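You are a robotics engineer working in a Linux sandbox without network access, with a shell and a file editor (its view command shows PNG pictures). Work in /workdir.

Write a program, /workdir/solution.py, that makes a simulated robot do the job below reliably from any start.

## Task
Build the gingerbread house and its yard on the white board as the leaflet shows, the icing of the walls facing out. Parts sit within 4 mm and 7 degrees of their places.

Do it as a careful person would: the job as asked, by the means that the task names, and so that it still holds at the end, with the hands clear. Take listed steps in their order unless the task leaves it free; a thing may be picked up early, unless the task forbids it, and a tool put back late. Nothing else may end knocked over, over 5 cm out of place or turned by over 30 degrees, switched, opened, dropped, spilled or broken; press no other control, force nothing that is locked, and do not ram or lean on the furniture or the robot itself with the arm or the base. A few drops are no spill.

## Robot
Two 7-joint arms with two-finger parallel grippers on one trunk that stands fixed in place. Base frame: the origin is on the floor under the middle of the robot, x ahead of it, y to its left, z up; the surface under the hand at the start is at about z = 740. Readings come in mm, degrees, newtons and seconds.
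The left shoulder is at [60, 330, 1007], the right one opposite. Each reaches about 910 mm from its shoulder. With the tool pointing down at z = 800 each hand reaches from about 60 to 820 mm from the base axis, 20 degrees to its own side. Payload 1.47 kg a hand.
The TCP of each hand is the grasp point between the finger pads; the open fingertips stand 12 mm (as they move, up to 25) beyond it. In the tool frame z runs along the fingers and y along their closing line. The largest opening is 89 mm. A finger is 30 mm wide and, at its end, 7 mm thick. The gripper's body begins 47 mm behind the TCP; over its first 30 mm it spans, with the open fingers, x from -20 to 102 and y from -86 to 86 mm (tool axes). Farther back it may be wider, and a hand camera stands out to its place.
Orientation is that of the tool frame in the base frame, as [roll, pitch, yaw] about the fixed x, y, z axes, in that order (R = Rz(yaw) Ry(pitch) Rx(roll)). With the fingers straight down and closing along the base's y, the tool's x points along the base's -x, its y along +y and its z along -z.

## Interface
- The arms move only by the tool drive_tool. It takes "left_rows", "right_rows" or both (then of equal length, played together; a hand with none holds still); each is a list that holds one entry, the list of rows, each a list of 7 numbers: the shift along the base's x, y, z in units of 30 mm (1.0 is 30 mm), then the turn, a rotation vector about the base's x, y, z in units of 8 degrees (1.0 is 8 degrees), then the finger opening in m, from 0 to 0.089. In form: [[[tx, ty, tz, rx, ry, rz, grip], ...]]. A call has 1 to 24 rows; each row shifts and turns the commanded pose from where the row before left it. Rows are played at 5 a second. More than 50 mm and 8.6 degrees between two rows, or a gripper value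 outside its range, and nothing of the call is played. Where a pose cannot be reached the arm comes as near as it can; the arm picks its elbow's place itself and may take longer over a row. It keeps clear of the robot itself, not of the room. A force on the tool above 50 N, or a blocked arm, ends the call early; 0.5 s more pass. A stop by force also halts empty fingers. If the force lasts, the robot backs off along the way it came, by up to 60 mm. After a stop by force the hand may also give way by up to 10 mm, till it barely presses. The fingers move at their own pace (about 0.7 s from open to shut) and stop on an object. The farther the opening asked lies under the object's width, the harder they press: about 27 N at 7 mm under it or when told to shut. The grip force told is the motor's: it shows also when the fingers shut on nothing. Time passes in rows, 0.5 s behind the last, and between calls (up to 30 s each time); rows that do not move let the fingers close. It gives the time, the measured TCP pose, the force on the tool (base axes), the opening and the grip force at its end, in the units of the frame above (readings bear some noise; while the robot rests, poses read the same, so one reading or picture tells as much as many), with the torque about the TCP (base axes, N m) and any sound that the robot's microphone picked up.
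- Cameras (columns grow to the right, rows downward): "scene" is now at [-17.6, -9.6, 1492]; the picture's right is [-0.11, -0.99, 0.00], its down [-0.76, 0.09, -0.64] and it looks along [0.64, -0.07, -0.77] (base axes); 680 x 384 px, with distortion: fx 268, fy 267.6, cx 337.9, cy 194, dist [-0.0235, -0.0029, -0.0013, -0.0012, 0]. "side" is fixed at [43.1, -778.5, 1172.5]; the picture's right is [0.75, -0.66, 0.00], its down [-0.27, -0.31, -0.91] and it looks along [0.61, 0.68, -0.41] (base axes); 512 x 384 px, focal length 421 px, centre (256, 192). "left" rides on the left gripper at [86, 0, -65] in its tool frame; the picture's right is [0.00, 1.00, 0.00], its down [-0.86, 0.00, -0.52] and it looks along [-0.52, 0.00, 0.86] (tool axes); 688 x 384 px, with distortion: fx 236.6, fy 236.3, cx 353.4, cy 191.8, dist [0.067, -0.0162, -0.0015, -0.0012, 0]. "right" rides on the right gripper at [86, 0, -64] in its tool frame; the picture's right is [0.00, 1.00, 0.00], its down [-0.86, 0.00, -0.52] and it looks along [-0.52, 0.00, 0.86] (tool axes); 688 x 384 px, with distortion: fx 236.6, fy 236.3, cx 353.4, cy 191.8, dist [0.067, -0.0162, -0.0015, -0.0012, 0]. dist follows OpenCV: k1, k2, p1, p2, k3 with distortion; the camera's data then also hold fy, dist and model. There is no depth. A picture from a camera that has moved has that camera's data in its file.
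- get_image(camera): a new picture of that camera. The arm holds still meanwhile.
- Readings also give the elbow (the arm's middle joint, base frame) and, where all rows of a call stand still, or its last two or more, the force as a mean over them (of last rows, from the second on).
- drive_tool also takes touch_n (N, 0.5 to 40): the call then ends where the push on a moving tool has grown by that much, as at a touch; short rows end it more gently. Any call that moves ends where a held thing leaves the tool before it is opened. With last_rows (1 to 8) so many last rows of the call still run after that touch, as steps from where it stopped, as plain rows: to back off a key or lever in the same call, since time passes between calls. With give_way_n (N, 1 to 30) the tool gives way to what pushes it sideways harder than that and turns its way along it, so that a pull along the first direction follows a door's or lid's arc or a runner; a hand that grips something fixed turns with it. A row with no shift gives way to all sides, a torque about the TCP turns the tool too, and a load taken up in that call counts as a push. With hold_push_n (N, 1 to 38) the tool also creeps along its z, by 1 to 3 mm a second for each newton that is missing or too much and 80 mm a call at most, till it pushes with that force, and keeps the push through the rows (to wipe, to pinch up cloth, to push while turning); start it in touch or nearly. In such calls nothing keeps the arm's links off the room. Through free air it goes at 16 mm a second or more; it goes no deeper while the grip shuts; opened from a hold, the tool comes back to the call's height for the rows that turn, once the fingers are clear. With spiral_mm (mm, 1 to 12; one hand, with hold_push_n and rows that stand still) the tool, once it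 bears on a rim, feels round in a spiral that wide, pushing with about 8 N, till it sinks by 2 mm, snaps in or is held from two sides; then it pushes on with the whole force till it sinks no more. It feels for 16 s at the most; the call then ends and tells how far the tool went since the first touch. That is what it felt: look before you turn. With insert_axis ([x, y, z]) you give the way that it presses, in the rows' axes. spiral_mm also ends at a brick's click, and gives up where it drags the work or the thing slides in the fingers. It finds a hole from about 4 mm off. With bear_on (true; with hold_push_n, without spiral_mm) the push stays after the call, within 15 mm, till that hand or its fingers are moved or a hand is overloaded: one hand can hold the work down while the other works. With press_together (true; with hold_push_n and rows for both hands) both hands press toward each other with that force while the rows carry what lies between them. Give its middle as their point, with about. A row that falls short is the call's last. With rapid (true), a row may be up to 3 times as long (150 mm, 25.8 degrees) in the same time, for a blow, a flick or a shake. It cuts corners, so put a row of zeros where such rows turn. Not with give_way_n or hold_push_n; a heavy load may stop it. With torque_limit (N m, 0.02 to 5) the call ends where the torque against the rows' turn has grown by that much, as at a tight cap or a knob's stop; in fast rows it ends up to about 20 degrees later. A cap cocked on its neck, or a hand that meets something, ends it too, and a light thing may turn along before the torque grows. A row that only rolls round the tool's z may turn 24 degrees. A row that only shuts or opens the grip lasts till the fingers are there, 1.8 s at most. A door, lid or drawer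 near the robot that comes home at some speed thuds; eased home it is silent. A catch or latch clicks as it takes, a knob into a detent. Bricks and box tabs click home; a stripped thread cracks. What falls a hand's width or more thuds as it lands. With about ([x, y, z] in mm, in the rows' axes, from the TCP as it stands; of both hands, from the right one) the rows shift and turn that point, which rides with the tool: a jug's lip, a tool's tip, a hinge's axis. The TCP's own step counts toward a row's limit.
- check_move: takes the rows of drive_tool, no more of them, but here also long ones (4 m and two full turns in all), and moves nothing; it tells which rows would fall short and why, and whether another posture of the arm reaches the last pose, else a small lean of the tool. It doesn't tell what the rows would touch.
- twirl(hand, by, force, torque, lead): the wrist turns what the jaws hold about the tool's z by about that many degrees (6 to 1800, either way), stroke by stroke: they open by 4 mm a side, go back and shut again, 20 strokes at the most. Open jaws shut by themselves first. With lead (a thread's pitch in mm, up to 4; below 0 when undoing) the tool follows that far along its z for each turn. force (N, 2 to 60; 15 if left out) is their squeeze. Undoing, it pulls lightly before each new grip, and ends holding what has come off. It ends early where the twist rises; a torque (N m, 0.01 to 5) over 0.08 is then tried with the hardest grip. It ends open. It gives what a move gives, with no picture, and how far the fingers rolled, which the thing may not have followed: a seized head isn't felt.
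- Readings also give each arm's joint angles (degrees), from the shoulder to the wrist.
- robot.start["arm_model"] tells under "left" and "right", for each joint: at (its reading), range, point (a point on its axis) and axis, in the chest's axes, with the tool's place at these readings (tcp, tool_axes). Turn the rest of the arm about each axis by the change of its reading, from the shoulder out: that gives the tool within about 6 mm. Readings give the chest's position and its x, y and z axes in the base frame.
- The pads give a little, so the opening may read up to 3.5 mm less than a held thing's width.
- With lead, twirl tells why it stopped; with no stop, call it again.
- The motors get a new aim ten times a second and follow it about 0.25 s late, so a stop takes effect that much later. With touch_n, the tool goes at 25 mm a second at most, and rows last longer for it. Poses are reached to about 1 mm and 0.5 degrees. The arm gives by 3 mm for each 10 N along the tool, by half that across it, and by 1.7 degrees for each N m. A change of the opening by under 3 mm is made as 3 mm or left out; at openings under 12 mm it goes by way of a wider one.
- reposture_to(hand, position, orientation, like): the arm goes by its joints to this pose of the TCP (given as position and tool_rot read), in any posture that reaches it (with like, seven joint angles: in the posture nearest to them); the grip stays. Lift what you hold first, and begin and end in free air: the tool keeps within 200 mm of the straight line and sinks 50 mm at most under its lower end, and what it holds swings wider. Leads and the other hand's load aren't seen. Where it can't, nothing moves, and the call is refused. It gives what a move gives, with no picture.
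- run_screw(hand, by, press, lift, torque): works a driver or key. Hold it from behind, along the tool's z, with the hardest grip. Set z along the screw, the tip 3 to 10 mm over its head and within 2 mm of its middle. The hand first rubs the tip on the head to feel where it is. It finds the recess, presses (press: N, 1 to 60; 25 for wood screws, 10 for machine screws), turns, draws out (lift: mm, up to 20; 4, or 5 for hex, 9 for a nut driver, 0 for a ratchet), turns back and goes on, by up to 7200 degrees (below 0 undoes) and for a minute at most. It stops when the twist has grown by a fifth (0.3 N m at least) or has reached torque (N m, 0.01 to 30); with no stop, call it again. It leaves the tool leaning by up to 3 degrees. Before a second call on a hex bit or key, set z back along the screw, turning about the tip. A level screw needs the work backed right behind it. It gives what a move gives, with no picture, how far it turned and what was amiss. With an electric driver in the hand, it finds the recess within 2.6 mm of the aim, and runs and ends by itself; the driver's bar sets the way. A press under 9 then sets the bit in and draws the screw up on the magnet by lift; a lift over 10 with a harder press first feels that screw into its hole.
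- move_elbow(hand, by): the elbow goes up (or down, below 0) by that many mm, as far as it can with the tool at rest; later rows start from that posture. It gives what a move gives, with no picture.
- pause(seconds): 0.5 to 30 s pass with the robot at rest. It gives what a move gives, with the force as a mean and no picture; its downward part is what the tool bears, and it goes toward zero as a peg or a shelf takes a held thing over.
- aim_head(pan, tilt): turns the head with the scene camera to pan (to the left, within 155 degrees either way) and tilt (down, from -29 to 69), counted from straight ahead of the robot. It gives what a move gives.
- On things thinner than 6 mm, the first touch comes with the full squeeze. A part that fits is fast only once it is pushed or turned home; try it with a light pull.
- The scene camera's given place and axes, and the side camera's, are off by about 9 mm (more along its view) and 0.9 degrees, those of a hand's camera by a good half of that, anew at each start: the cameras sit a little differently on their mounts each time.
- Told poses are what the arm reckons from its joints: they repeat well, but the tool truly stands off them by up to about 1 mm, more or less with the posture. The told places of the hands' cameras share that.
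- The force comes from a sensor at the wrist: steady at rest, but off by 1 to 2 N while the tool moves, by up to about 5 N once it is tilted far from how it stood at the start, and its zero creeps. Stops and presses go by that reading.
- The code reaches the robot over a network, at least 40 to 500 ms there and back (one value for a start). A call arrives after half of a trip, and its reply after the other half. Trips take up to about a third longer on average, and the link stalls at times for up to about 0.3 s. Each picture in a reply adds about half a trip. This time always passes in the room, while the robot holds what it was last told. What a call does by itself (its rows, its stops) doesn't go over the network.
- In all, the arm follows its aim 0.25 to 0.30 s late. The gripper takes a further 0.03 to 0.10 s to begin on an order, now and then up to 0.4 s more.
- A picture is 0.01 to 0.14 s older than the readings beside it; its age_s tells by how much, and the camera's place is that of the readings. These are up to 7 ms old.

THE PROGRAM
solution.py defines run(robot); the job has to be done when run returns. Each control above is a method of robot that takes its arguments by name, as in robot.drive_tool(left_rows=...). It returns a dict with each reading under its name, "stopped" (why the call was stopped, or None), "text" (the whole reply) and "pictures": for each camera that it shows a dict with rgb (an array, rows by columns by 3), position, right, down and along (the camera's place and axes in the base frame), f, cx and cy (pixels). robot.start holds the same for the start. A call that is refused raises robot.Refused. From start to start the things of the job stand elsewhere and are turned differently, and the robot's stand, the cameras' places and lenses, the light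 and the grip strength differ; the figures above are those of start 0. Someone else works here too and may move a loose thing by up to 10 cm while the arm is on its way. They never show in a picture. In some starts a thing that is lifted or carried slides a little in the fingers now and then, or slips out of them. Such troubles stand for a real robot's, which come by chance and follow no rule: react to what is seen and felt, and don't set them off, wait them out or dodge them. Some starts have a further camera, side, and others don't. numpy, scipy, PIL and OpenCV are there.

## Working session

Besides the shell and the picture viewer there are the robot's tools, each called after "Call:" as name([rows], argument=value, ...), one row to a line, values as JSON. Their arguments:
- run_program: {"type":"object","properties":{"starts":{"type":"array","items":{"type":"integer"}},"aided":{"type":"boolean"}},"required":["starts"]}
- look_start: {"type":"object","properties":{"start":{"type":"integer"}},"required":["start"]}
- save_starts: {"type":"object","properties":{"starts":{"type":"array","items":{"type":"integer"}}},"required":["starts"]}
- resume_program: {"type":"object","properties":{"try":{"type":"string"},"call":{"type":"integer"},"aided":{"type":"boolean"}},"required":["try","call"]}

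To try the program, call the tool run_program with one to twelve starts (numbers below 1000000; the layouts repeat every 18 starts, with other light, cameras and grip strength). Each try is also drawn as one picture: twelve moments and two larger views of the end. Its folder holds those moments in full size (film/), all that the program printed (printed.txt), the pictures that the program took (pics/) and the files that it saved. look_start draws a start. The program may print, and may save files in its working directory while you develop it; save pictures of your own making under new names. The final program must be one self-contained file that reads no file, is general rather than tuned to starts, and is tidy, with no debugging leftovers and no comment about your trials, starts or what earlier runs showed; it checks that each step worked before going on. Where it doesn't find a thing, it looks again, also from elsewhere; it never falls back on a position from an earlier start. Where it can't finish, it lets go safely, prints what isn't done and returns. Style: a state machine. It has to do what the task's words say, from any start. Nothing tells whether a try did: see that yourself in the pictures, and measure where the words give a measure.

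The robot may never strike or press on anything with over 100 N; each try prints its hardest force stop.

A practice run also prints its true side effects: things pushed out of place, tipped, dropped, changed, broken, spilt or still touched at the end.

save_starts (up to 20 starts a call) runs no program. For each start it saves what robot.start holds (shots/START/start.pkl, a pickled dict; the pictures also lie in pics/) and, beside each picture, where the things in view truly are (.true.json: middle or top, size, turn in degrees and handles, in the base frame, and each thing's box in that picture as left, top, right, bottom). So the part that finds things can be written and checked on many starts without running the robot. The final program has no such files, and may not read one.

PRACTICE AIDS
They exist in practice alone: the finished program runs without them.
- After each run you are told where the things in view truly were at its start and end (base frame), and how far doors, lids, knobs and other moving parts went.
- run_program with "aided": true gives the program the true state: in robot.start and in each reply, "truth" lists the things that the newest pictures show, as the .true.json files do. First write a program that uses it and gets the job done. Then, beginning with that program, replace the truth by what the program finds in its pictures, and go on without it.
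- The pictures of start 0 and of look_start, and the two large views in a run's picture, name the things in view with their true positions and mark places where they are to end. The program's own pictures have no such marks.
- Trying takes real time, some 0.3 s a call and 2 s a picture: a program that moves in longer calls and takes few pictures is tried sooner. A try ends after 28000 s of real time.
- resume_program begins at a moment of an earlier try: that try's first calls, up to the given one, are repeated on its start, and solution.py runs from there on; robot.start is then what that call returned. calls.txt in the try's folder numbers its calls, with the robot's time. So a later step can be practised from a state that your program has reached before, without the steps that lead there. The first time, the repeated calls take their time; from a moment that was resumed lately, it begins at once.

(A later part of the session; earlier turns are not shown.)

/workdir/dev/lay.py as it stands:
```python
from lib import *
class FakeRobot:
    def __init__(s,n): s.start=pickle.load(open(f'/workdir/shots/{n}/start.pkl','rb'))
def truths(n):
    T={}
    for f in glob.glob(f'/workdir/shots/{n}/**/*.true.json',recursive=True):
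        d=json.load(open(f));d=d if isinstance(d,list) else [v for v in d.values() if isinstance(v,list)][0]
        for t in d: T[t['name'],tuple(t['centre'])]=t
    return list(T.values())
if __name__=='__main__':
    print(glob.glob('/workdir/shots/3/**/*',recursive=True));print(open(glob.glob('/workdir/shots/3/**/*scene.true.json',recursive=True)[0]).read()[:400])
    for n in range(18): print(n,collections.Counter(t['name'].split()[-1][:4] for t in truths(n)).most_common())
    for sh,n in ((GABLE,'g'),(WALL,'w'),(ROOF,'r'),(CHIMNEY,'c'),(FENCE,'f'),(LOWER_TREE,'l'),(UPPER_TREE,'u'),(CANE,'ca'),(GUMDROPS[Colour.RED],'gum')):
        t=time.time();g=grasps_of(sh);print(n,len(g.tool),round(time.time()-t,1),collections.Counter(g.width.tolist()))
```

```bash
cd /workdir && cat src/55_plan* src/60_eyes*; cat dev/hooks.py dev/rv.py
```

```text
# ------------------------------------------------------------------ planning

TRANSIT_GAP = 18.0
HOPELESS = 30.0
RELAY_COST = 4.0

Plan = collections.namedtuple('Plan', 'cost arm seat grasp width back pick_turn place_turn')


class End:
    """One end of a transfer: what it costs to have the hand there with each grasp, in each turn of the part."""

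    def __init__(self, arm, shape, pose, way_out, obstacles):
        self.grasps, self.way_out, self.obstacles = grasps_of(shape), way_out, obstacles
        self.tools = (pose @ SYMMETRIES[shape])[:, None] @ self.grasps.tool
        self.backed = self.tools.copy()
        self.backed[..., 3] -= self.tools[..., 2] * self.grasps.back[:, None]
        strain = np.max([arm.strain(tools) for tools in (self.tools, shift(way_out) @ self.tools, self.backed)], axis=0)
        for width in np.unique(self.grasps.width):
            chosen = (self.grasps.width == width) & np.isfinite(strain)
            tips = np.array([(x, y, fingertip(open_for(width)), 1) for x in (-PAD_HALF_WIDTH, PAD_HALF_WIDTH)
                             for y in np.array([-1, 1]) * (open_for(width) / 2 + 7)])
            grounded = obstacles.above_ground((tips @ transposed(self.tools[chosen]))[..., :3]).min(1) <= 1
            strain[chosen] += np.where(grounded, np.inf, 0)
        self.costs = strain + weakness(shape, self.grasps, pose)

    def best(self, index, limit):
        """The least cost of a grasp with the hand's clearance counted in, and the turn that has it."""
        best, opening = (limit, None), open_for(self.grasps.width[index])
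        for turned in np.argsort(self.costs[:, index]):
            cost, tool = self.costs[turned, index], self.tools[turned, index]
            if cost >= best[0]:
                break
            gap = np.inf
            for pose in (tool, tool @ shift(0, 0, -15), tool @ shift(0, 0, -35), shift(self.way_out / 2) @ tool,
                         shift(self.way_out) @ tool, self.backed[turned, index]):
                if cost + crowding(gap) < best[0]:
                    gap = min(gap, self.obstacles.hand_gap(pose, opening))
            if cost + crowding(gap) < best[0]:
                best = (cost + crowding(gap), turned)
        return best


def crowding(gap):
    """The cost of passing so near to something."""
    return 2.0 / gap ** 1.5 if gap > 1 else np.inf


def plan_transfer(arms, pose, source, seat, obstacles, limit=HOPELESS, shunned=()):
    """The best arm and grasp to take a part from its pose at a source to a seat, or None.

    Grasps like the shunned ones, which are tool poses at the source, cost more.
    """
    shape, grasps, best = seat.shape, grasps_of(seat.shape), None
    for arm in arms:
        pick = End(arm, shape, pose, source.way_out(), obstacles)
        place = End(arm, shape, seat.pose, seat.way_out(), obstacles)
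        for tool in shunned:
            pick.costs += 3 * np.exp(5 * ((pick.tools * tool)[..., :3, :3].sum((-1, -2)) - 3))
        least = pick.costs.min(0), place.costs.min(0)
        for index in np.argsort(least[0] + least[1])[:1500]:
            if least[0][index] + least[1][index] >= limit - 0.1:
                break
            place_cost, place_turn = place.best(index, limit - least[0][index])
            pick_cost, pick_turn = pick.best(index, limit - place_cost) if place_turn is not None else (0, None)
            tool, width = grasps.tool[index], grasps.width[index]
            if pick_turn is not None and hand_gap(open_for(width), apply(inverse(tool), shape.cloud)) > 0.8:
                limit = pick_cost + place_cost
                best = Plan(limit, arm, seat, tool, width, grasps.back[index], *SYMMETRIES[shape][[pick_turn, place_turn]])
    return best


def plan_relay(arms, part, table, limit, shunned=()):
    """The first half of the cheapest way to a part's goal with a change of grip between, or None."""
    now, later = Obstacles(table.bodies(part)), Obstacles(table.bodies_at_turn(part))
    best = None
    for seat in table.relays(part):
        second = plan_transfer(arms, seat.pose, seat, part.goal, later, min(limit - RELAY_COST, HOPELESS))
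        first = second and plan_transfer(arms, part.pose, part.source(), seat, now,
                                         min(limit - RELAY_COST - second.cost, HOPELESS), shunned)
        if first:
            best, limit = first, first.cost + second.cost + RELAY_COST - 1
    return best


def plan_route(arm, goal, obstacles, opening, load=None):
    """Waypoints from the arm's pose to a goal, as low as the obstacles allow, or None."""
    def gap(tool):
        least = obstacles.hand_gap(tool, opening)
        return least if load is None else min(least, obstacles.load_gap(load.shape, tool @ load.local))

    def passable(tool):
        needed = min([TRANSIT_GAP] + [end_gap - 1 + 0.1 * length((tool - end)[:3, 3]) for end, end_gap in ends])
        return arm.spare_reach(tool) > LEAST_SPARE - 4 and gap(tool) > needed

    ends = [(end, gap(end)) for end in (arm.pose, goal)]
    routes = [[goal]]
    for rise, pull in sorted(itertools.product((0, 25, 50, 80, 120, 170), (0, 60, 130)), key=sum):
        height = max(arm.pose[2, 3], goal[2, 3]) + rise
        up, over = (arm.within_reach(shift(0, 0, height - end[2, 3]) @ end, LEAST_SPARE + 4) for end in (arm.pose, goal))
        middle = (arm.split(up) + arm.split(over)) / 2
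        middle = tool_pose(middle[:3] - pull * direction(bearing(middle[:3] - arm.shoulder)), middle[3], middle[4:])
        routes.append([up, arm.within_reach(middle, 30), over, goal])
    for route in routes:
        poses = [pose for a, b in zip([arm.pose] + route, route) for pose in arm.path(a, b, 10, 5)]
        if all(passable(pose) for start in range(4) for pose in poses[start::4]):
            return route
    return None


def viewpoints(arm, target, distance, obstacles):
    """Poses of the tool from which its camera sees a spot, each from another side."""
    outward = direction(bearing(target - arm.shoulder))
    for roll, away, aside in ((0, 30, 0), (70, 15, 0), (-70, 15, 0), (0, 12, 25), (0, 0, 0), (0, 12, -25),
                              (140, 0, 0), (-140, 0, 0)):
        pose = tool_pose((0, 0, 0), bearing(outward) + 180 + roll, np.cross(outward, Z) * away + outward * aside)
        for farther in range(0, 150, 25):
            placed = arm.within_reach(shift(target - apply(pose, (10, 0, distance + farther))) @ pose, 25)
            if obstacles.hand_gap(placed, arm.grip) > 35:
                yield placed
                break


# ------------------------------------------------------------------ keeping track of things


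def white_of(view, board):
    """The colour that the board's top has in a picture."""
    _, u, v = view.faces(BOARD, board, [])
    return np.percentile(view.rgb[v, u], 60, axis=0)


def reversed_pose(shape, pose):
    """The pose after half a turn about the shape's own upright middle line."""
    return pose @ about(shift(shape.middle), turn(Z * 180))


def measure(shape, pose, views, bodies, pivot, play, stray):
    """Sights a shape at a pose with a little play, unless it has clearly strayed from there.

    Both play and stray are sizes along and about the axes of the pivot.
    """
    poses = about(pivot, scatter(stray, 1500)) @ pose
    return likeliest(sight(shape, pose, views, play, bodies, pivot, (5, 3, 2)),
                     search(shape, poses, views, np.array(stray) / 3, bodies, pivot, tries=2))


class Eyes:
    """Brings the table's beliefs into line with pictures."""

    def __init__(self, table):
        self.table = table

    def model(self, carrier):
        """The board or a rack with its parts as one shape, its height, and the bodies that may hide it."""
        shape, members = self.table.load(carrier)
        return shape, BOARD_TOP if carrier.shape is BOARD else RACK_TOP, self.table.bodies(*members, *self.table.trays)

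    def discover(self, carrier, view):
        """Finds the board or a rack anywhere in the scene camera's picture."""
        shape, height, bodies = self.model(carrier)
        shape = BOARD if carrier.shape is BOARD else shape
        tint = {BOARD: Colour.WHITE, HOUSE_RACK: Colour.BISCUIT, YARD_RACK: Colour.PALE}[carrier.shape]
        poses = guesses(shape, tint, [view], [shift(0, 0, height)], count=60000)
        found = search(shape, poses[poses[:, 1, 0] < -0.4], [view], (12, 12, 6, 0.5, 0.5, 4), bodies)
        if found.support > 0.55:
            carrier.put(rested(found.pose, height))

    def discover_leaflet(self, view):
        behind = shift(self.table.board.pose[:2, 3] + (220, 0), TABLE) @ turn(Z * -90)
        found = search(LEAFLET, behind @ scatter((90, 70, 0, 0, 0, 12), 15000), [view], (12, 12, 1, 0.3, 0.3, 4))
        if found.support > 0.55:
            self.table.leaflet.put(rested(found.pose, TABLE))

    def follow(self, carrier, views, astray=0.0):
        """Measures the board or a rack anew; astray is how far it may be from where it was."""
        before, (shape, height, bodies) = carrier.pose, self.model(carrier)
        start = rested(before, height)
        if astray:
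            poses = start @ scatter((astray, astray, 0, 0, 0, 1 + astray / 5), int(300 * astray))
            start = rested(search(shape, poses, views, (7, 7, 2, 0.2, 0.2, 2.5), bodies, tries=3).pose, height)
        if carrier.shape is BOARD:
            carrier.put(start)
            shape, bodies = BOARD, self.table.bodies(carrier)
        found = fit(shape, start, views, (3, 3, 0.2 if shape is BOARD else 0.05, 0.03, 0.03, 1), bodies,
                    reaches=(7, 4, 2.5, 2))
        good = found.support > (0.7 if shape is BOARD else 0.52) and found.samples > 80
        carrier.put(found.pose if good else before)
        return good

    def recognise(self, part, views):
        """Whether a part shows about where it is believed to be; if so, it is measured anew."""
        bodies = self.table.bodies(part)
        if part.seat:
            found = measure(part.shape, part.pose, views, bodies, part.pose, (0.2, 0.2, 0.1, 0.5, 0.1, 0.5),
                            (4, 4, 5, 6, 6, 6))
        else:
            found = measure(part.shape, part.pose, views, bodies, shift(part.middle), (3, 3, 0.05, 0.05, 0.05, 3),
                            (15, 15, 0, 0, 0, 12))
        if convincing(found):
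            self.table.register(part, found.pose)
        return found

    def in_hand(self, part, view, width):
        """Measures how a part sits in the fingers, where it can slide and turn only between the pads."""
        arm, bodies = part.carrier, self.table.bodies(part)
        shape = pinched(part.shape, part.local, np.clip(arm.opening / width, 0.85, 1))
        found = measure(shape, part.pose, [view], bodies, arm.pose, (0.1, 0.05, 0.1, 0.03, 0.1, 0.03), (5, 0, 8, 0, 8, 0))
        if convincing(found) and not within(shape, found.pose, part.pose, 1.5, 1.5):
            part.put(found.pose, arm)

    def spot(self, part, views, near=None, radius=0.0):
        """Looks for a part in its seats, standing, lying or leaning: anywhere, or within a radius of a place."""
        shape, bodies = part.shape, self.table.bodies(part)
        known = [body for body in bodies if body[0] is LEAFLET or body[0] in RESTS]

        def among(rests, tilt, count):
            rests = [grounded(shape, rest, height) for rest in rests for height in (TABLE + 2, BOARD_TOP + 1)]
            poses = guesses(shape, shape.skin_colour[0], views, rests, known, count, near, radius)
            return search(shape, poses, views, (4, 4, 2 + tilt / 3, tilt, tilt, 6), bodies)

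        seats = [seat.pose for seat in (part.goal, *self.table.free_slots(part))
                 if near is None or length((seat.pose[:3, 3] - near)[:2]) < radius + shape.radius]
        sightings = [sight(shape, pose, views, (1, 1, 1, 1, 1, 1), bodies) for pose in seats]
        sightings = sorted(sightings + [among(RESTS[shape][:1], 0.3, 12000)], key=merit)[-1:]
        if near is not None:
            wobbles = scatter((0, 0, 0, 25, 25, 0), 90)
            leaning = [wobble @ rest for wobble, rest in zip(wobbles, itertools.cycle(RESTS[shape]))]
            sightings += [among(RESTS[shape], 0.5, 25000), among(leaning, 6, 40000)]
        found = likeliest(*sightings)
        if found.pose is not None and shape is ROOF:
            found = max(found, sight(shape, reversed_pose(shape, found.pose), views, (3, 3, 2, 1, 1, 3), bodies), key=merit)
        if convincing(found):
            self.table.register(part, found.pose)
            self.read_icing(part, views)
        return convincing(found)

    def face_colours(self, part, views, side, columns, rows):
        """The colours that the pictures show at a grid of spots on the front (-1) or back (1) of a plate."""
        points = apply(part.pose, [(x, 3.5 * side, z) for x in columns for z in rows])
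        colours = [np.zeros((0, 3))]
        for view in views:
            facing = points[unit(view.eye - points) @ part.pose[:3, 1] * side > 0.3]
            u, v = np.int32(view.project(facing[view.sees(facing, self.table.bodies(part))]) + 0.5).T
            colours.append(view.rgb[v, u] + 4)
        return np.vstack(colours)

    def read_icing(self, part, views):
        """Turns the belief about a gable or a wall round if its icing is on the other side."""
        def icing(side):
            red, _, blue = self.face_colours(part, views, side, np.arange(-34, 35, 1.5), np.arange(24, 61, 1.5)).T
            return np.mean(blue > 0.55 * red) if len(red) > 300 else 0.025

        if part.shape in (GABLE, WALL) and icing(1) > icing(-1):
            self.table.register(part, reversed_pose(part.shape, part.pose))

    def door_on(self, gable, views):
        """Above zero if a gable shows the red door, below if it doesn't, and zero if its front isn't seen."""
        middle, beside = (self.face_colours(gable, views, -1, columns, range(30, 49, 2))
                          for columns in (range(-8, 9, 2), (-27, -25, -23, -21, 21, 23, 25, 27)))
        if min(len(middle), len(beside)) < 20:
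            return 0.0
        return np.median(np.log(middle[:, 0] / middle[:, 1])) - np.median(np.log(beside[:, 0] / beside[:, 1])) - 0.3




# ================= development hooks (not part of the final program)
import pickle, time, traceback
np.set_printoptions(suppress=True, precision=1, linewidth=200)
_L = open('log.txt', 'w'); _G = dict(t=0, truth=None, calls=0, b=None, rec=[], state='', pics=0)
_NAMES = {BOARD: 'board', GABLE: 'gable', WALL: 'wall', ROOF: 'roof', CHIMNEY: 'chimney', FENCE: 'fence', LOWER_TREE: 'lower', UPPER_TREE: 'upper', CANE: 'cane', LEAFLET: 'leaflet', HOUSE_RACK: 'hrack', YARD_RACK: 'yrack', **{s: c.name.lower() for c, s in GUMDROPS.items()}}
_SH = {'snow board': BOARD, 'door gable': GABLE, 'window gable': GABLE, 'gingerbread wall': WALL, 'gingerbread roof': ROOF, 'biscuit chimney': CHIMNEY, 'biscuit fence': FENCE, 'tree lower half': LOWER_TREE, 'tree upper half': UPPER_TREE, 'candy cane': CANE}
def log(*a): print(*a, file=_L, flush=True)
def _err(shape, pose):
    c = [t for t in _G['truth'] or [] if _SH.get(t['name']) is shape]
    if not c or pose is None: return ''
    m = apply(pose, shape.middle); t = min(c, key=lambda t: length(m - t['centre']))
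    return f"err{(m - t['centre']) @ pose[:3, :3]} tilt {angle_between(Z, pose[:3, 2]):.0f}/{t['tilt']}"
class _Spy:
    def __init__(s, r): s.r = r; s.start = r.start; s.Refused = r.Refused
    def __getattr__(s, n):
        f = getattr(s.r, n)
        def g(**k):
            r = f(**k); _G['calls'] += 1; _G['t'] = r.get('time', _G['t'])
            if n == 'get_image':
                _G['pics'] += 1
                if 'truth' in r: _G['truth'] = r['truth']
            else: _G['last'] = {k: v for k, v in r.items() if k not in ('pictures', 'truth', 'text')}
            if n == 'get_image': pass
            elif r.get('stopped') and _G['state'] != 'insert': log('      STOP', n, str(r['stopped'])[:110])
            for line in r.get('text', '').split('\n'):
                if 'sound' in line.lower() or 'heard' in line.lower(): log('      SOUND', line[:120])
            return r
        return g
def _wrap(cls, name, after):
    f = getattr(cls, name)
    def g(self, *a, **k):
        r = f(self, *a, **k); after(self, r, *a, **k); return r
    setattr(cls, name, g)
def _F(side): return np.array(_G['last'][side + '_ft_force'])
def _moved(arm, ok, *goals, **k):
    if _G['state'] == 'insert' and (k.get('stride') == 1.4 or not ok):
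        b = _G['b']; log('      push', k.get('touch_n'), step_between(b.job.seat.pose @ b.job.place_turn, b.part.pose), 'op', arm.opening, 'touch' if arm.stopped else '')
    elif not ok: log('      move failed', arm.side, step_between(goals[-1], arm.pose), 'F', _F(arm.side), 'J', np.round(_G['last'][arm.side + '_joint angles']), 'spare', round(float(arm.spare_reach(goals[-1]))))
_wrap(Arm, 'move', _moved)
_wrap(Arm, 'set_grip', lambda arm, r, o: log(f"      grip {o:.1f} -> {arm.opening} {_G['last'][arm.side + '_gripper_force']} N F", _F(arm.side)))
_po0 = pads_offset
def pads_offset(*a):
    r = _po0(*a); log('    pads', r[1, 3].round(2)); return r
_wrap(Table, 'register', lambda t, r, p, pose: p.done or log('      reg', p.name, p.seat and p.seat.name, p.middle, p.pose[2, :3].round(2).tolist()))
_me0 = measure
def measure(shape, pose, views, bodies, pivot, play, stray):
    _depth[0] += 1; poses = about(pivot, scatter(stray, 1500)) @ pose
    a = sight(shape, pose, views, play, bodies, pivot, (5, 3, 2)); b = search(shape, poses, views, np.array(stray) / 3, bodies, pivot, tries=2); r = likeliest(a, b); _depth[0] -= 1
    sh = shape if shape in _NAMES else _G['b'].part.shape
    for v in views: _G['rec'][v.n]['fits'].append((_NAMES[sh], r.pose))
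    m = shift(sh.middle)
    log(f"    meas {_NAMES[sh]} v{[v.n for v in views]} s{a.support:.2f} c{a.colour:.2f} n{a.samples:.0f}", _err(sh, a.pose), f"| {merit(b) - merit(a):+.2f}", step_between(pose @ m, b.pose @ m), 'TAKEN ' + _err(sh, b.pose) if r is b else '')
    return r
_view0 = View.__init__
def _view(self, picture, tool=None, opening=0.0, correction=np.eye(4), white=(1, 1, 1)):
    _view0(self, picture, tool, opening, correction, white); self.n = len(_G['rec'])
    _G['rec'].append(dict(pic={**picture, 'rgb': cv2.imencode('.png', picture['rgb'])[1]}, tool=tool, opening=opening, correction=correction, white=white, truth=_G['truth'], state=_G['state'], part=getattr(_G['b'].part, 'name', ''), fits=[], bodies=[(_NAMES[s], p) for s, p in _G['b'].table.bodies() if s in _NAMES]))
View.__init__ = _view
_depth = [0]
def _spy(name):
    f = globals()[name]
    def g(shape, pose, views, *a, **k):
        _depth[0] += 1
        try: r = f(shape, pose, views, *a, **k)
        finally: _depth[0] -= 1
        if not _depth[0] and r.pose is not None:
            nm = _NAMES.get(shape, 'rack')
            for v in views: _G['rec'][v.n]['fits'].append((nm, r.pose))
            if _G['state'] != 'calibrate': log(f"    {name} {nm} v{[v.n for v in views]} s{r.support:.2f} c{getattr(r, 'colour', 0):.2f} n{r.samples:.0f}", step_between(pose, r.pose) if name != 'search' else r.pose[:3, 3], _err(shape, r.pose))
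        return r
    globals()[name] = g
for _n in ('fit', 'sight', 'search'): _spy(_n)
_cal0 = calibrate
def calibrate(v, f):
    r = _cal0(v, f); log('    calibrate', len(v), step_between(np.eye(4), r[0]), r[2], _err(BOARD, r[1])); return r
_route0 = plan_route
def plan_route(arm, goal, *a, **k):
    r = _route0(arm, goal, *a, **k)
    if r is None: log('      NO ROUTE', arm.side, arm.split(arm.pose), arm.split(goal))
    return r
def _things(b): return [b.table.board, b.table.leaflet, *b.table.racks, *b.table.parts]
def _snap(b):
    T = _things(b); S = b.table.slots
    return dict(start={**_G['start'], **_G['last']}, arms=[(a.correction, a.white, a.offset, a.grip) for a in b.arms], scene=(b.scene_correction, b.scene_white), early=[T.index(p) for p in b.early],
                things=[(T.index(t.carrier) if t.carrier else None, t.local, 'goal' if getattr(t, 'done', 0) else S.index(t.seat) if getattr(t, 'seat', None) in S else None) for t in T])
def _state(name):
    f = getattr(Builder, name)
    def g(self):
        _G['b'] = self; _G['state'] = name; t = time.process_time()
        if name != 'choose': log(f"{_G['t']:.0f}s #{_G['calls']} {name.upper()}", getattr(self.part, 'name', '') if name in ('plan', 'seek') else '')
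        else: _G['snaps'][_G['calls']] = _snap(self); pickle.dump(_G['snaps'], open('snaps.pkl', 'wb'))
        r = _TRICK(self, name) or f(self)
        if name == 'plan' and self.job:
            j = self.job; log(f'    {j.arm.side} cost {j.cost:.1f} w{j.width} to {j.seat.name} grasp', j.grasp[:3, 3], j.grasp[:3, 2], 'cam', j.grasp[:3, 0], f'cpu {time.process_time() - t:.1f}')
        return r
    setattr(Builder, name, g)
for _s in State:
    if _s is not State.DONE: _state(_s.name.lower())
_RESUME = None
def _TRICK(b, name): pass
_init0 = Builder.__init__
def _init(b, robot):
    _init0(b, robot); _G['b'] = b
    if _RESUME:
        T = _things(b); b.scene_correction, b.scene_white = _RESUME['scene']; b.early = [T[i] for i in _RESUME['early']]
        for a, v in zip(b.arms, _RESUME['arms']): a.correction, a.white, a.offset, a.grip = v
        for t, (c, local, seat) in zip(T, _RESUME['things']):
            t.carrier, t.local = None if c is None else T[c], local
            if isinstance(t, Part): t.seat = t.goal if seat == 'goal' else None if seat is None else b.table.slots[seat]
        b.orient = lambda: (b.__dict__.pop('orient'), State.CHOOSE)[1]
Builder.__init__ = _init
_run0 = run
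def run(robot):
    spy = _Spy(robot); _G['snaps'] = {}
    if _RESUME: spy.start = _RESUME['start']; _G['calls'] = _RESUME['calls']
    _G['start'] = _G['last'] = {k: v for k, v in spy.start.items() if k not in ('pictures', 'truth', 'text')}
    try: _run0(spy)
    except Exception: log(traceback.format_exc()); print(traceback.format_exc()[-700:])
    log(f"END {_G['t']:.0f}s calls {_G['calls']} pics {_G['pics']} cpu {time.process_time():.0f}")
    pickle.dump(_G['rec'], open('rec.pkl', 'wb'))
from lib import *
NM={'board':BOARD,'gable':GABLE,'wall':WALL,'roof':ROOF,'chimney':CHIMNEY,'fence':FENCE,'lower':LOWER_TREE,'upper':UPPER_TREE,'cane':CANE,'leaflet':LEAFLET,'hrack':HOUSE_RACK,'yrack':YARD_RACK,**{c.name.lower():s for c,s in GUMDROPS.items()}}
def rec(d):
    d=glob.glob(f'/workdir/runs/{d}*')[0] if not d.startswith('/') else d
    return pickle.load(open(d+'/rec.pkl','rb'))
def pic(r): return {**r['pic'],'rgb':cv2.imdecode(r['pic']['rgb'],1)}
def vw(r): return View(pic(r),r['pose'] if 'pose' in r else told_camera(r['pic'])@r['correction'],r['white'],r['tool'],r['opening'])
def show(r,scale=1.4,label='',crop=None,only=None):
    v=vw(r);items=[(NM[n],p) for n,p in r['fits'] if n in NM and (only is None or n in only)]
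    return draw(v,items,scale,gain=1.15,flip=r['tool'] is not None,label=label+' '+r['state']+' '+r['part'],crop=crop)
def terr(r,shape,pose):
    c=[t for t in r['truth'] or [] if SH.get(t['name']) is shape]
    if not c: return np.full(3,np.nan)
    m=apply(pose,shape.middle);t=min(c,key=lambda t:length(m-t['centre']));return (m-t['centre'])@pose[:3,:3]
if __name__=='__main__':
    R=rec(sys.argv[1]);ids=list(map(int,sys.argv[2:]))
    sheet([show(R[i],1.4 if len(ids)<7 else .93,str(i)) for i in ids],2 if len(ids)<7 else 3)
```

```bash
cd /workdir && cat src/70_job*; cat dev/lib.py dev/t18.py dev/t23.py dev/t24.py; nproc; free -g
```

```text
# ------------------------------------------------------------------ the job

State = enum.Enum('State', 'ORIENT CALIBRATE SURVEY CHOOSE SEEK PLAN APPROACH GRASP CARRY RETREAT AIM INSERT '
                           'GIVE_UP RELEASE CHECK INSPECT FINISH DONE')
# Pan and tilt of the head for another look.
GLANCES = [(0, 50), (28, 48), (-28, 48), (0, 38), (0, 62)]
# Places to look at for a part that isn't found.
SWEEP = [np.array([x, y, TABLE]) for y in (130, -130, 400, -400) for x in (480, 720)]
# Offsets along and across a part to try when it lands on the rim of its seat.
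FEELING = [(0, 0), (0, 0), (0, 1.5), (0, -1.5), (2.5, 0), (-2.5, 0), (0, 3), (0, -3),
           (2.5, 1.5), (-2.5, -1.5), (-2.5, 1.5), (2.5, -1.5)]
LOOKOUT = 45.0
AWKWARD = 12.0


class Builder:
    """The state machine. Each state is a method of the same name that returns the next state."""

    def __init__(self, robot):
        self.robot, self.table = robot, Table()
        self.arms = [Arm(robot, side) for side in ('left', 'right')]
        self.eyes = Eyes(self.table)
        self.scene_correction, self.scene_white = np.eye(4), (1, 1, 1)
        self.part = self.job = self.way_back = self.last_seen = self.just_found = None
        self.early, self.shunned = [], collections.defaultdict(list)
        self.tries, self.stage_tries = collections.Counter(), collections.Counter()

    # ---- helpers

    def again(self, what, most):
        """Counts a try at something with the present part; tells whether it is still allowed."""
        self.tries[what, self.part] += 1
        return self.tries[what, self.part] <= most

    def load_of(self, arm):
        return next((part for part in self.table.parts if part.carrier is arm), None)

    def travel(self, arm, goal):
        """Takes a hand and its load through free air to a goal, with the other hand out of its way."""
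        for other in self.arms:
            if other is not arm and goal is not arm.home:
                self.park(other)
        load = self.load_of(arm)
        route = plan_route(arm, goal, Obstacles(self.table.bodies(load)), max(arm.grip, arm.opening), load)
        return route is not None and arm.move(*route)

    def park(self, arm):
        if max(apart(arm.pose, arm.home)) > 15:
            if self.table.board.pose is not None and not self.travel(arm, arm.home):
                arm.move(arm.within_reach(shift(0, 0, max(0, 960 - arm.pose[2, 3])) @ arm.pose, 20), touch_n=10)
            arm.reposture(arm.home)

    def overview(self):
        for arm in self.arms[::-1]:
            self.park(arm)
        picture = self.robot.get_image(camera='scene')['pictures']['scene']
        return View(picture, correction=self.scene_correction, white=self.scene_white)

    def look_at(self, spot, distance, count, arm=None):
        """Pictures of a spot from several sides."""
        arm, views = arm or min(self.arms, key=lambda arm: length(spot - arm.shoulder)), []
        arm.grip = 20.0
        for pose in viewpoints(arm, spot, distance, Obstacles(self.table.bodies())):
            if len(views) < count and self.travel(arm, pose):
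                views.append(arm.look())
        return views

    def review(self):
        """Looks from the head whether the board or a rack has been moved; returns the picture."""
        scene = self.overview()
        for carrier in (self.table.board, *self.table.racks):
            before = carrier.pose
            if self.eyes.follow(carrier, [scene], 50) and within(carrier.shape, before, carrier.pose, 14, 4):
                carrier.put(before)
        return scene

    def find(self, part, views, near=None):
        """Finds a part in the pictures or else in new ones from elsewhere, and makes sure of it from close by."""
        views = list(views)
        for place in SWEEP + [None]:
            if self.eyes.spot(part, views, near, 130):
                guess = part.middle
                close = self.look_at(guess, 120, 3)
                part.lose()
                if close and self.eyes.spot(part, close, guess, 25):
                    return True
                views += close
            if place is not None:
                views, near = views[-6:] + self.look_at(place, 220, 2), place
        return False

    def holding(self):
        return self.job.arm.opening > self.job.width - 4.5

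    def tool_at(self, height, along=0.0, across=0.0):
        """The tool's pose that holds the part so high over its seat."""
        return self.job.seat.pose @ shift(along, across, height) @ self.job.place_turn @ inverse(self.part.local)

    def height(self):
        """How high the part is over its seat."""
        return (self.job.arm.pose - self.tool_at(0))[:3, 3] @ self.job.seat.axis

    def missing(self):
        """The part isn't where it was believed to be."""
        self.last_seen = np.r_[self.part.middle[:2], BOARD_TOP]
        self.part.lose()
        return State.SEEK

    def measure_over_seat(self, astray=0.0):
        """Measures the part in the hand; tells whether what it goes onto was found too."""
        arm, carrier = self.job.arm, self.job.seat.carrier
        carrier = carrier and (carrier.carrier or carrier)
        view = arm.look()
        self.eyes.in_hand(self.part, view, self.job.width)
        return not carrier or self.eyes.follow(carrier, [view]) or bool(astray) and self.eyes.follow(carrier, [view], astray)

    # ---- getting to know the table

    def orient(self):
        """Finds the board, the racks and the leaflet roughly, from the head."""
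        table = self.table
        for thing in (table.board, table.leaflet, *table.racks):
            thing.put(None)
        for glance in [None] + GLANCES:
            if glance:
                self.robot.aim_head(pan=glance[0], tilt=glance[1])
            view = self.overview()
            if table.board.pose is None:
                self.eyes.discover(table.board, view)
            if table.board.pose is not None:
                if self.scene_white == (1, 1, 1):
                    self.scene_white = tuple(white_of(view, table.board.pose))
                    view = self.overview()
                for rack in table.racks:
                    if rack.pose is None:
                        self.eyes.discover(rack, view)
                if table.leaflet.pose is None:
                    self.eyes.discover_leaflet(view)
            if all(thing.pose is not None for thing in (table.leaflet, *table.racks)):
                break
        if any(rack.pose is None for rack in table.racks):
            return State.FINISH
        self.robot.aim_head(pan=bearing(table.board.middle), tilt=50)
        return State.CALIBRATE

    def calibrate(self):
        """Learns from the board how the cameras really sit."""
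        board = self.table.board
        for arm in self.arms:
            arm.forget_calibration()
            views, fits = [], []
            for view in self.look_at(board.pose[:3, 3], 140, 6, arm):
                poses = board.pose @ scatter((14, 14, 10, 0, 0, 2.5), 2500)
                pose = search(BOARD, poses, [view], (9, 9, 9, 0.5, 0.5, 2), tries=3).pose
                found = fit(BOARD, pose, [view], (5, 5, 5, 2, 2, 2), pivot=pose)
                if found.support > 0.8:
                    views.append(view)
                    fits.append(found)
            correction, pose, misfits = calibrate(views, fits) if len(views) > 3 else (None, None, [np.inf])
            if max(misfits) > 5:
                self.park(arm)
                return State.ORIENT if self.again('calibrate', 4) else State.FINISH
            arm.correction, arm.offset = correction, pads_offset(views, correction, arm.opening)
            arm.white = np.mean([white_of(view, found.pose) for view, found in zip(views, fits)], 0)
            board.put(pose)
        return State.SURVEY

    def survey(self):
        """Measures the racks, tells the gables and their sides apart, and finds the loose parts."""
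        table, scene = self.table, self.overview()
        seen = search(BOARD, table.board.pose @ scatter((14, 14, 5, 0, 0, 1), 2000), [scene], (8, 8, 4, 0.4, 0.4, 1))
        if seen.support > 0.7 and within(BOARD, seen.pose, table.board.pose, 35, 3):
            scene.pose = table.board.pose @ inverse(seen.pose) @ scene.pose
            self.scene_correction = inverse(scene.told) @ scene.pose
            self.eyes.discover_leaflet(scene)
        views = []
        for rack in table.racks:
            close = self.look_at(apply(rack.pose, (0, -70, 0)), 210, 3)
            if not close or not self.eyes.follow(rack, close, 14):
                self.overview()
                return State.ORIENT if self.again('survey', 2) else State.FINISH
            views += close
        self.sort_gables(views)
        loose = [part for part in table.parts if part.seat is None]
        if not all(self.find(part, [scene] + views) for part in loose):
            return State.FINISH
        left, right = [part for part in loose if part.shape is ROOF]
        if left.pose[1, 3] < right.pose[1, 3]:
            left.local, right.local = right.local, left.local
        self.early = [part for part in loose if part.shape is not ROOF and not plan_transfer(
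            self.arms, part.pose, part.source(), part.goal, Obstacles(table.bodies_at_turn(part)), AWKWARD)]
        return State.CHOOSE

    def sort_gables(self, views):
        for part in self.table.parts:
            self.eyes.read_icing(part, views)
        door, window = [part for part in self.table.parts if part.shape is GABLE]
        if not self.eyes.door_on(door, views) and not self.eyes.door_on(window, views):
            views = self.look_at(door.carrier.middle, 180, 8)
        if self.eyes.door_on(door, views) < self.eyes.door_on(window, views):
            door.local, door.seat, window.local, window.seat = window.local, window.seat, door.local, door.seat

    # ---- one part after the other

    def choose(self):
        """Takes the leaflet's next step, once the parts that the house would shut in are out of the way."""
        self.part = next(iter(self.early + [part for part in self.table.parts if not part.done]), None)
        return State.PLAN if self.part else State.INSPECT

    def seek(self):
        if not self.again('seek', 8):
            return State.FINISH
        scene, views = self.review(), self.look_at(self.last_seen, 190, 3)
        for carrier in (self.table.board, *self.table.racks):
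            if views and length(carrier.middle - self.last_seen) < 250:
                self.eyes.follow(carrier, views, 8)
        self.just_found = self.part
        return State.CHOOSE if self.find(self.part, [scene] + views, self.last_seen) else State.FINISH

    def plan(self):
        part, shunned = self.part, self.shunned[self.part]
        if not self.again('plan', 16):
            return State.FINISH
        self.job = part not in self.early and plan_transfer(
            self.arms, part.pose, part.source(), part.goal, Obstacles(self.table.bodies(part)), shunned=shunned)
        if not self.job or self.job.cost > AWKWARD:
            self.job = plan_relay(self.arms, part, self.table, self.job.cost if self.job else np.inf, shunned) or self.job
        if not self.job and part in self.early:
            self.early.remove(part)
            return State.CHOOSE
        return State.APPROACH if self.job else State.FINISH

    def approach(self):
        """Goes to just before the grasp and makes sure that the part is there."""
        part, job, arm = self.part, self.job, self.job.arm
        arm.grip, planned, seat = open_for(job.width), part.pose, part.seat
        before = planned @ job.pick_turn @ job.grasp @ shift(0, 0, -job.back)
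        if not self.travel(arm, before):
            self.shunned[part].append(before)
            self.park(arm)
            return State.PLAN
        view = arm.look()
        steady = part.carrier is None or self.eyes.follow(part.carrier, [view])
        if not (steady and convincing(self.eyes.recognise(part, [view]))) and self.just_found is not part:
            return self.missing()
        if part.seat is not seat or not within(part.shape, planned, part.pose, 5, 5):
            return State.PLAN if part.seat is seat else self.missing()
        self.just_found = None
        return State.GRASP

    def grasp(self):
        """Goes in by touch, shuts the jaws, and lifts the part clear of where it stood."""
        part, job, arm, source = self.part, self.job, self.job.arm, self.part.source()
        tool = part.pose @ job.pick_turn @ job.grasp
        before = tool @ shift(0, 0, -job.back)
        if arm.settle(before) and arm.settle(tool, stride=3, touch_n=4):
            miss = step_between(tool, arm.pose)
            arm.set_grip(shut_for(job.width))
            if self.holding() and arm.opening < job.width + 2:
                self.way_back = job._replace(seat=source, place_turn=inverse(source.pose) @ part.pose @ job.pick_turn)
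                part.carrier, part.seat = arm, None
                part.local = inverse(job.grasp @ motion(miss * (1, 0, 1, 0, 1, 0)))
                self.stage_tries.clear()
                arm.move(shift(source.way_out()) @ arm.pose, stride=5, touch_n=15)
                return State.CARRY
            arm.set_grip(open_for(job.width))
        self.shunned[part].append(tool)
        arm.move(before, stride=5, touch_n=8)
        return self.missing()

    def carry(self):
        """Takes the part to a lookout over its seat and finds the seat from there."""
        part, arm = self.part, self.job.arm
        self.stage_tries['carry'] += 1
        if self.holding():
            self.eyes.in_hand(part, arm.look(), self.job.width)
            lookout = arm.within_reach(shift(Z * LOOKOUT) @ self.tool_at(self.job.seat.entry + HOVER), LEAST_SPARE + 4)
            if self.travel(arm, lookout) and self.holding() and self.measure_over_seat(45):
                return State.AIM
        if not self.holding():
            return self.missing()
        return State.RETREAT if self.stage_tries['carry'] < 4 else State.GIVE_UP

    def retreat(self):
        """Takes the arm back with its load, for a fresh posture and a look from the head."""
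        self.eyes.in_hand(self.part, self.job.arm.look(), self.job.width)
        if self.travel(self.job.arm, self.job.arm.home):
            self.review()
        return State.CARRY

    def aim(self):
        """Holds the part just over its seat and measures both there."""
        arm, height = self.job.arm, self.job.seat.entry + HOVER
        self.stage_tries['aim'] += 1
        if self.stage_tries['aim'] > len(FEELING) + 6:
            return State.GIVE_UP
        hover = self.tool_at(height)
        route = plan_route(arm, hover, Obstacles(self.table.bodies(self.part)), arm.opening, self.part) or [hover]
        arrived = arm.move(*route, stride=5, touch_n=6)
        if not self.holding():
            return self.missing()
        if not arrived:
            arm.move(shift(Z * 20) @ arm.pose, stride=5, touch_n=15)
            return State.CARRY
        self.measure_over_seat()
        return State.INSERT if max(apart(hover, self.tool_at(height))) < 4 else State.AIM

    def insert(self):
        """Lowers the part by touch until it bears on the bottom of its seat."""
        part, seat, arm = self.part, self.job.seat, self.job.arm
        offset = FEELING[self.stage_tries['insert']]
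        self.stage_tries['insert'] += 1
        for height in [seat.entry + 4] + [height for height in (33, 16) if height < seat.entry]:
            if not arm.settle(self.tool_at(height, *offset), part.local[:3, 3], stride=3, touch_n=4):
                break
        for force in (3.5, 7):
            if self.holding() and self.height() > 1.5:
                arm.move(shift(-seat.axis * (self.height() + 6)) @ arm.pose, stride=1.4, touch_n=force)
        if not self.holding():
            return self.missing()
        if self.height() < 4.5:
            return State.RELEASE
        arm.move(shift(seat.axis * (seat.entry + HOVER - self.height())) @ arm.pose, stride=4, touch_n=15)
        return State.AIM if self.stage_tries['insert'] < len(FEELING) else State.GIVE_UP

    def give_up(self):
        """Takes the part back to where it came from, or else sets it down."""
        part, job, arm = self.part, self.job, self.job.arm
        if job is not self.way_back:
            self.shunned[part].append(self.way_back.seat.pose @ self.way_back.place_turn @ job.grasp)
            self.job = self.way_back
            self.stage_tries.clear()
            return State.CARRY
        self.let_go(arm)
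        return self.missing()

    def let_go(self, arm):
        """Lowers the load until it bears on something, and opens the jaws there."""
        part = self.load_of(arm)
        drop = apply(part.pose, part.shape.edge)[:, 2].min() - TABLE
        arm.move(shift(-Z * (drop + 3)) @ arm.pose, stride=4, touch_n=3)
        part.put(part.pose)
        arm.set_grip(open_for(self.job.width))
        arm.move(arm.pose @ shift(0, 0, -self.job.back), stride=5, touch_n=8)

    def release(self):
        part, job, arm = self.part, self.job, self.job.arm
        arm.set_grip(open_for(job.width))
        self.table.register(part, job.seat.pose @ job.place_turn)
        arm.move(arm.pose @ shift(0, 0, -job.back), stride=5, touch_n=6)
        if part in self.early:
            self.early.remove(part)
        return State.CHECK

    def check(self):
        """Looks whether the part stayed where it was put."""
        part, seat, view = self.part, self.part.seat, self.job.arm.look()
        if part.carrier:
            self.eyes.follow(part.carrier, [view])
        return State.CHOOSE if convincing(self.eyes.recognise(part, [view])) and part.seat is seat else self.missing()

    # ---- the end

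    def inspect(self):
        """Looks over the finished work from several sides."""
        if self.again('inspect', 3):
            board = self.table.board
            views = self.look_at(apply(board.pose, (0, 0, 40)), 170, 3)
            if views and self.eyes.follow(board, views, 10):
                for self.part in [part for part in self.table.parts if not self.table.bears(part)]:
                    found = self.eyes.recognise(self.part, views)
                    if not self.part.done or found.samples > 60 and found.support < 0.35:
                        return self.missing()
        return State.FINISH

    def finish(self):
        for arm in self.arms:
            if self.load_of(arm):
                self.let_go(arm)
            self.park(arm)
        return State.DONE


def run(robot):
    builder, state = Builder(robot), State.ORIENT
    while state is not State.DONE:
        try:
            state = getattr(builder, state.name.lower())()
        except robot.Refused as refusal:
            print(f'Refused while in {state.name}: {refusal}')
            state = State.DONE if state is State.FINISH else State.FINISH
    undone = [part.name for part in builder.table.parts if not part.done]
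    print('Not in place: ' + ', '.join(undone) if undone else 'The house and its yard are built.')
import glob,pickle,json,os,time,sys
for _f in sorted(glob.glob('/workdir/src/*.py')): exec(compile(open(_f).read(),_f,'exec'))
np.set_printoptions(suppress=True,precision=2,linewidth=170)
def picfile(p):
    p=p.replace('.png','');d=json.load(open(p+'.json'));d['rgb']=cv2.imread(p+'.png')[:,:,::-1].copy();return d
def draw(view,items,scale=2,bodies=None,gain=1.0,crop=None,flip=True,label=''):
    im=cv2.resize(np.clip(view.rgb[:,:,::-1]*gain,0,255).astype(np.uint8),None,fx=scale,fy=scale,interpolation=cv2.INTER_CUBIC);allp=[]
    for k,(sh,T) in enumerate(items):
        s=view.outline(sh,T,[b for b in (items if bodies is None else bodies) if b[1] is not T])
        uv=(view.project(apply(T,sh.edge[s]))+.5)*scale-.5;allp+=list(uv)
        for u in uv: cv2.circle(im,(int(u[0]*16),int(u[1]*16)),10,(255,255,0),-1,cv2.LINE_AA,4)
    if crop and len(allp):
        c=(np.min(allp,0)+np.max(allp,0))/2;im=cv2.getRectSubPix(im,crop,(float(round(c[0]))+.5,float(round(c[1]))+.5))
    elif crop: im=im[:crop[1],:crop[0]]
    if flip: im=im[::-1,::-1].copy()
    if label: cv2.putText(im,label,(3,14),0,.5,(0,255,255),1)
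    return im
def sheet(ims,cols,out='/workdir/pics/t.png'):
    h=max(i.shape[0] for i in ims);w=max(i.shape[1] for i in ims);o=np.zeros((-(-len(ims)//cols)*h,cols*w,3),np.uint8)
    for k,i in enumerate(ims): o[k//cols*h:k//cols*h+i.shape[0],k%cols*w:k%cols*w+i.shape[1]]=i
    cv2.imwrite(out,o)
SH={'snow board':BOARD,'door gable':GABLE,'window gable':GABLE,'gingerbread wall':WALL,'gingerbread roof':ROOF,'biscuit chimney':CHIMNEY,'biscuit fence':FENCE,'tree lower half':LOWER_TREE,'tree upper half':UPPER_TREE,'candy cane':CANE}
def tpose(t):
    sh=SH[t['name']];return sh,shift(t['centre'])@turn(Z*t['yaw'])@shift(-sh.middle)
from lay import *
W=pickle.load(open('worlds.pkl','rb'))
def table(n):
    tb=Table();b,l,rs,ps=W[n];tb.board.put(b);tb.leaflet.put(l)
    for r,p in zip(tb.racks,rs): r.put(p)
    for q,p in zip(tb.parts,ps):
        if p is not None: q.put(p)
    return tb
def lean(T): return round(angle_between(-Z,T[:3,2]))
if __name__=='__main__':
  for n in map(int,sys.argv[1:]):
    tb=table(n);arms=[Arm(FakeRobot(n),s) for s in('left','right')];out=[];t=time.time()
    for p in tb.parts:
        o=Obstacles(tb.bodies(p));pl=plan_transfer(arms,p.pose,p.source(),p.goal,o)
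        nm=''.join(w[0] for w in p.name.split())
        if pl is None: out.append(f'{nm}:NONE'+str(p.pose[:2,3].round()))
        else:
            a=p.pose@pl.pick_turn@pl.grasp;b=p.goal.pose@pl.place_turn@pl.grasp
            out.append(f'{nm}:{pl.arm.side[0]}{pl.cost:.0f}({lean(a)},{lean(b)})'+(f'w{pl.width:.0f}' if pl.width>28 else ''))
        p.put(p.goal.pose,tb.board);p.seat=p.goal
    print(n,round(time.time()-t),' '.join(out),flush=True)
from rv import *
R=rec(sys.argv[1]);ims=[]
for i in map(int,sys.argv[2:]):
    r=R[i];v=vw(r);nm=[n for n,p in r['fits'] if n in NM and n!='board'][0]
    P=min([p for n,p in r['bodies'] if n==nm],key=lambda p:apart(p,r['tool'])[0]);loc=inverse(r['tool'])@P
    sh=pinched(NM[nm],loc,np.clip(r['opening']/{'roof':17,'cane':7.8}.get(nm,7),.85,1)) if r['state'] in('carry','aim') else NM[nm]
    ims.append(draw(v,[(sh,P)],3,gain=1.2,crop=(230,800),label=str(i)))
sheet(ims,len(ims))
from rv import *
R=rec('014');np.set_printoptions(precision=1)
M={}
for side,ids in(('left',range(2,8)),('right',range(8,14))):
  m0=inverse(R[ids[0]]['tool'])@told_camera(R[ids[0]]['pic'])
  for mode in('told','tool'):
    V=[];F=[]
    for i in ids:
        r=R[i];B=[p for n,p in r['fits'] if n=='board'][-1];c=told_camera(r['pic']);c2=c if mode=='told' else r['tool']@m0
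        v=View(pic(r),c2,r['white'],r['tool'],r['opening']);f=fit(BOARD,c2@inverse(c)@B,[v],(5,5,5,2,2,2),pivot=B)
        if f.support>.8:V.append(v);F.append(f)
    C,B,mis=calibrate(V,F);o=pads_offset(V,C,r['opening']);print(side,mode,step_between(np.eye(4),C),mis,terr(r,BOARD,B),o[1,3].round(2))
  M[side]=m0@C,o
off=shift(0,-1.03,0)
for i in (40,41,42,45,46,47,54,63,64,65,68,85,86,90,91,92):
    r=R[i];nm=[n for n,p in r['fits'] if n in NM and n!='board'][0];told=r['tool']@inverse(off);tool=told@M['left'][1]
    if r['state']=='carry' and R[i-1]['state']=='approach':
        P=min([p for n,p in r['bodies'] if n==nm],key=lambda p:apart(p,r['tool'])[0]);loc=inverse(r['tool'])@P
    v=View(pic(r),told@M['left'][0],r['white'],tool,r['opening']);sh=pinched(NM[nm],loc,np.clip(r['opening']/{'roof':17}.get(nm,7),.85,1))
    f=sight(sh,tool@loc,[v],(2,1,2,.3,2,.3),[],tool,(6,4,2.5,2));print(i,nm,r['opening'],round(f.support,2),step_between(tool,f.pose@inverse(loc)),terr(r,NM[nm],f.pose))
print()
ims=[]
for i,g in ((90,90),(92,90),(117,117),(54,54),(68,68),(40,40)):
    r=R[g];nm=[n for n,p in r['fits'] if n in NM and n!='board'][0]
    P=min([p for n,p in r['bodies'] if n==nm],key=lambda p:apart(p,r['tool'])[0]);loc=inverse(r['tool'])@P
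    r=R[i];told=r['tool']@inverse(off);tool=told@M['left'][1]
    v=View(pic(r),told@M['left'][0],r['white'],tool,r['opening']);best=None
    for k in (.8,.84,.86,.88,.9,.92,.96,1):
        sh=pinched(NM[nm],loc,k);f=sight(sh,tool@loc,[v],(2,1,2,.3,2,.3),[],tool,(8,6,4,2.5,2));print(i,nm,r['opening'],k,round(f.support,2),step_between(tool,f.pose@inverse(loc)),terr(r,NM[nm],f.pose))
        if best is None or f.support>best[0]: best=(f.support,sh,f.pose)
    if nm=='roof' and i!=92: ims.append(draw(v,[best[1:]],2.5,gain=1.2,crop=(760,760)))
sheet(ims,2)
2
               total        used        free      shared  buff/cache   available
Mem:               3           0           3           0           0           3
Swap:              0           0           0
```

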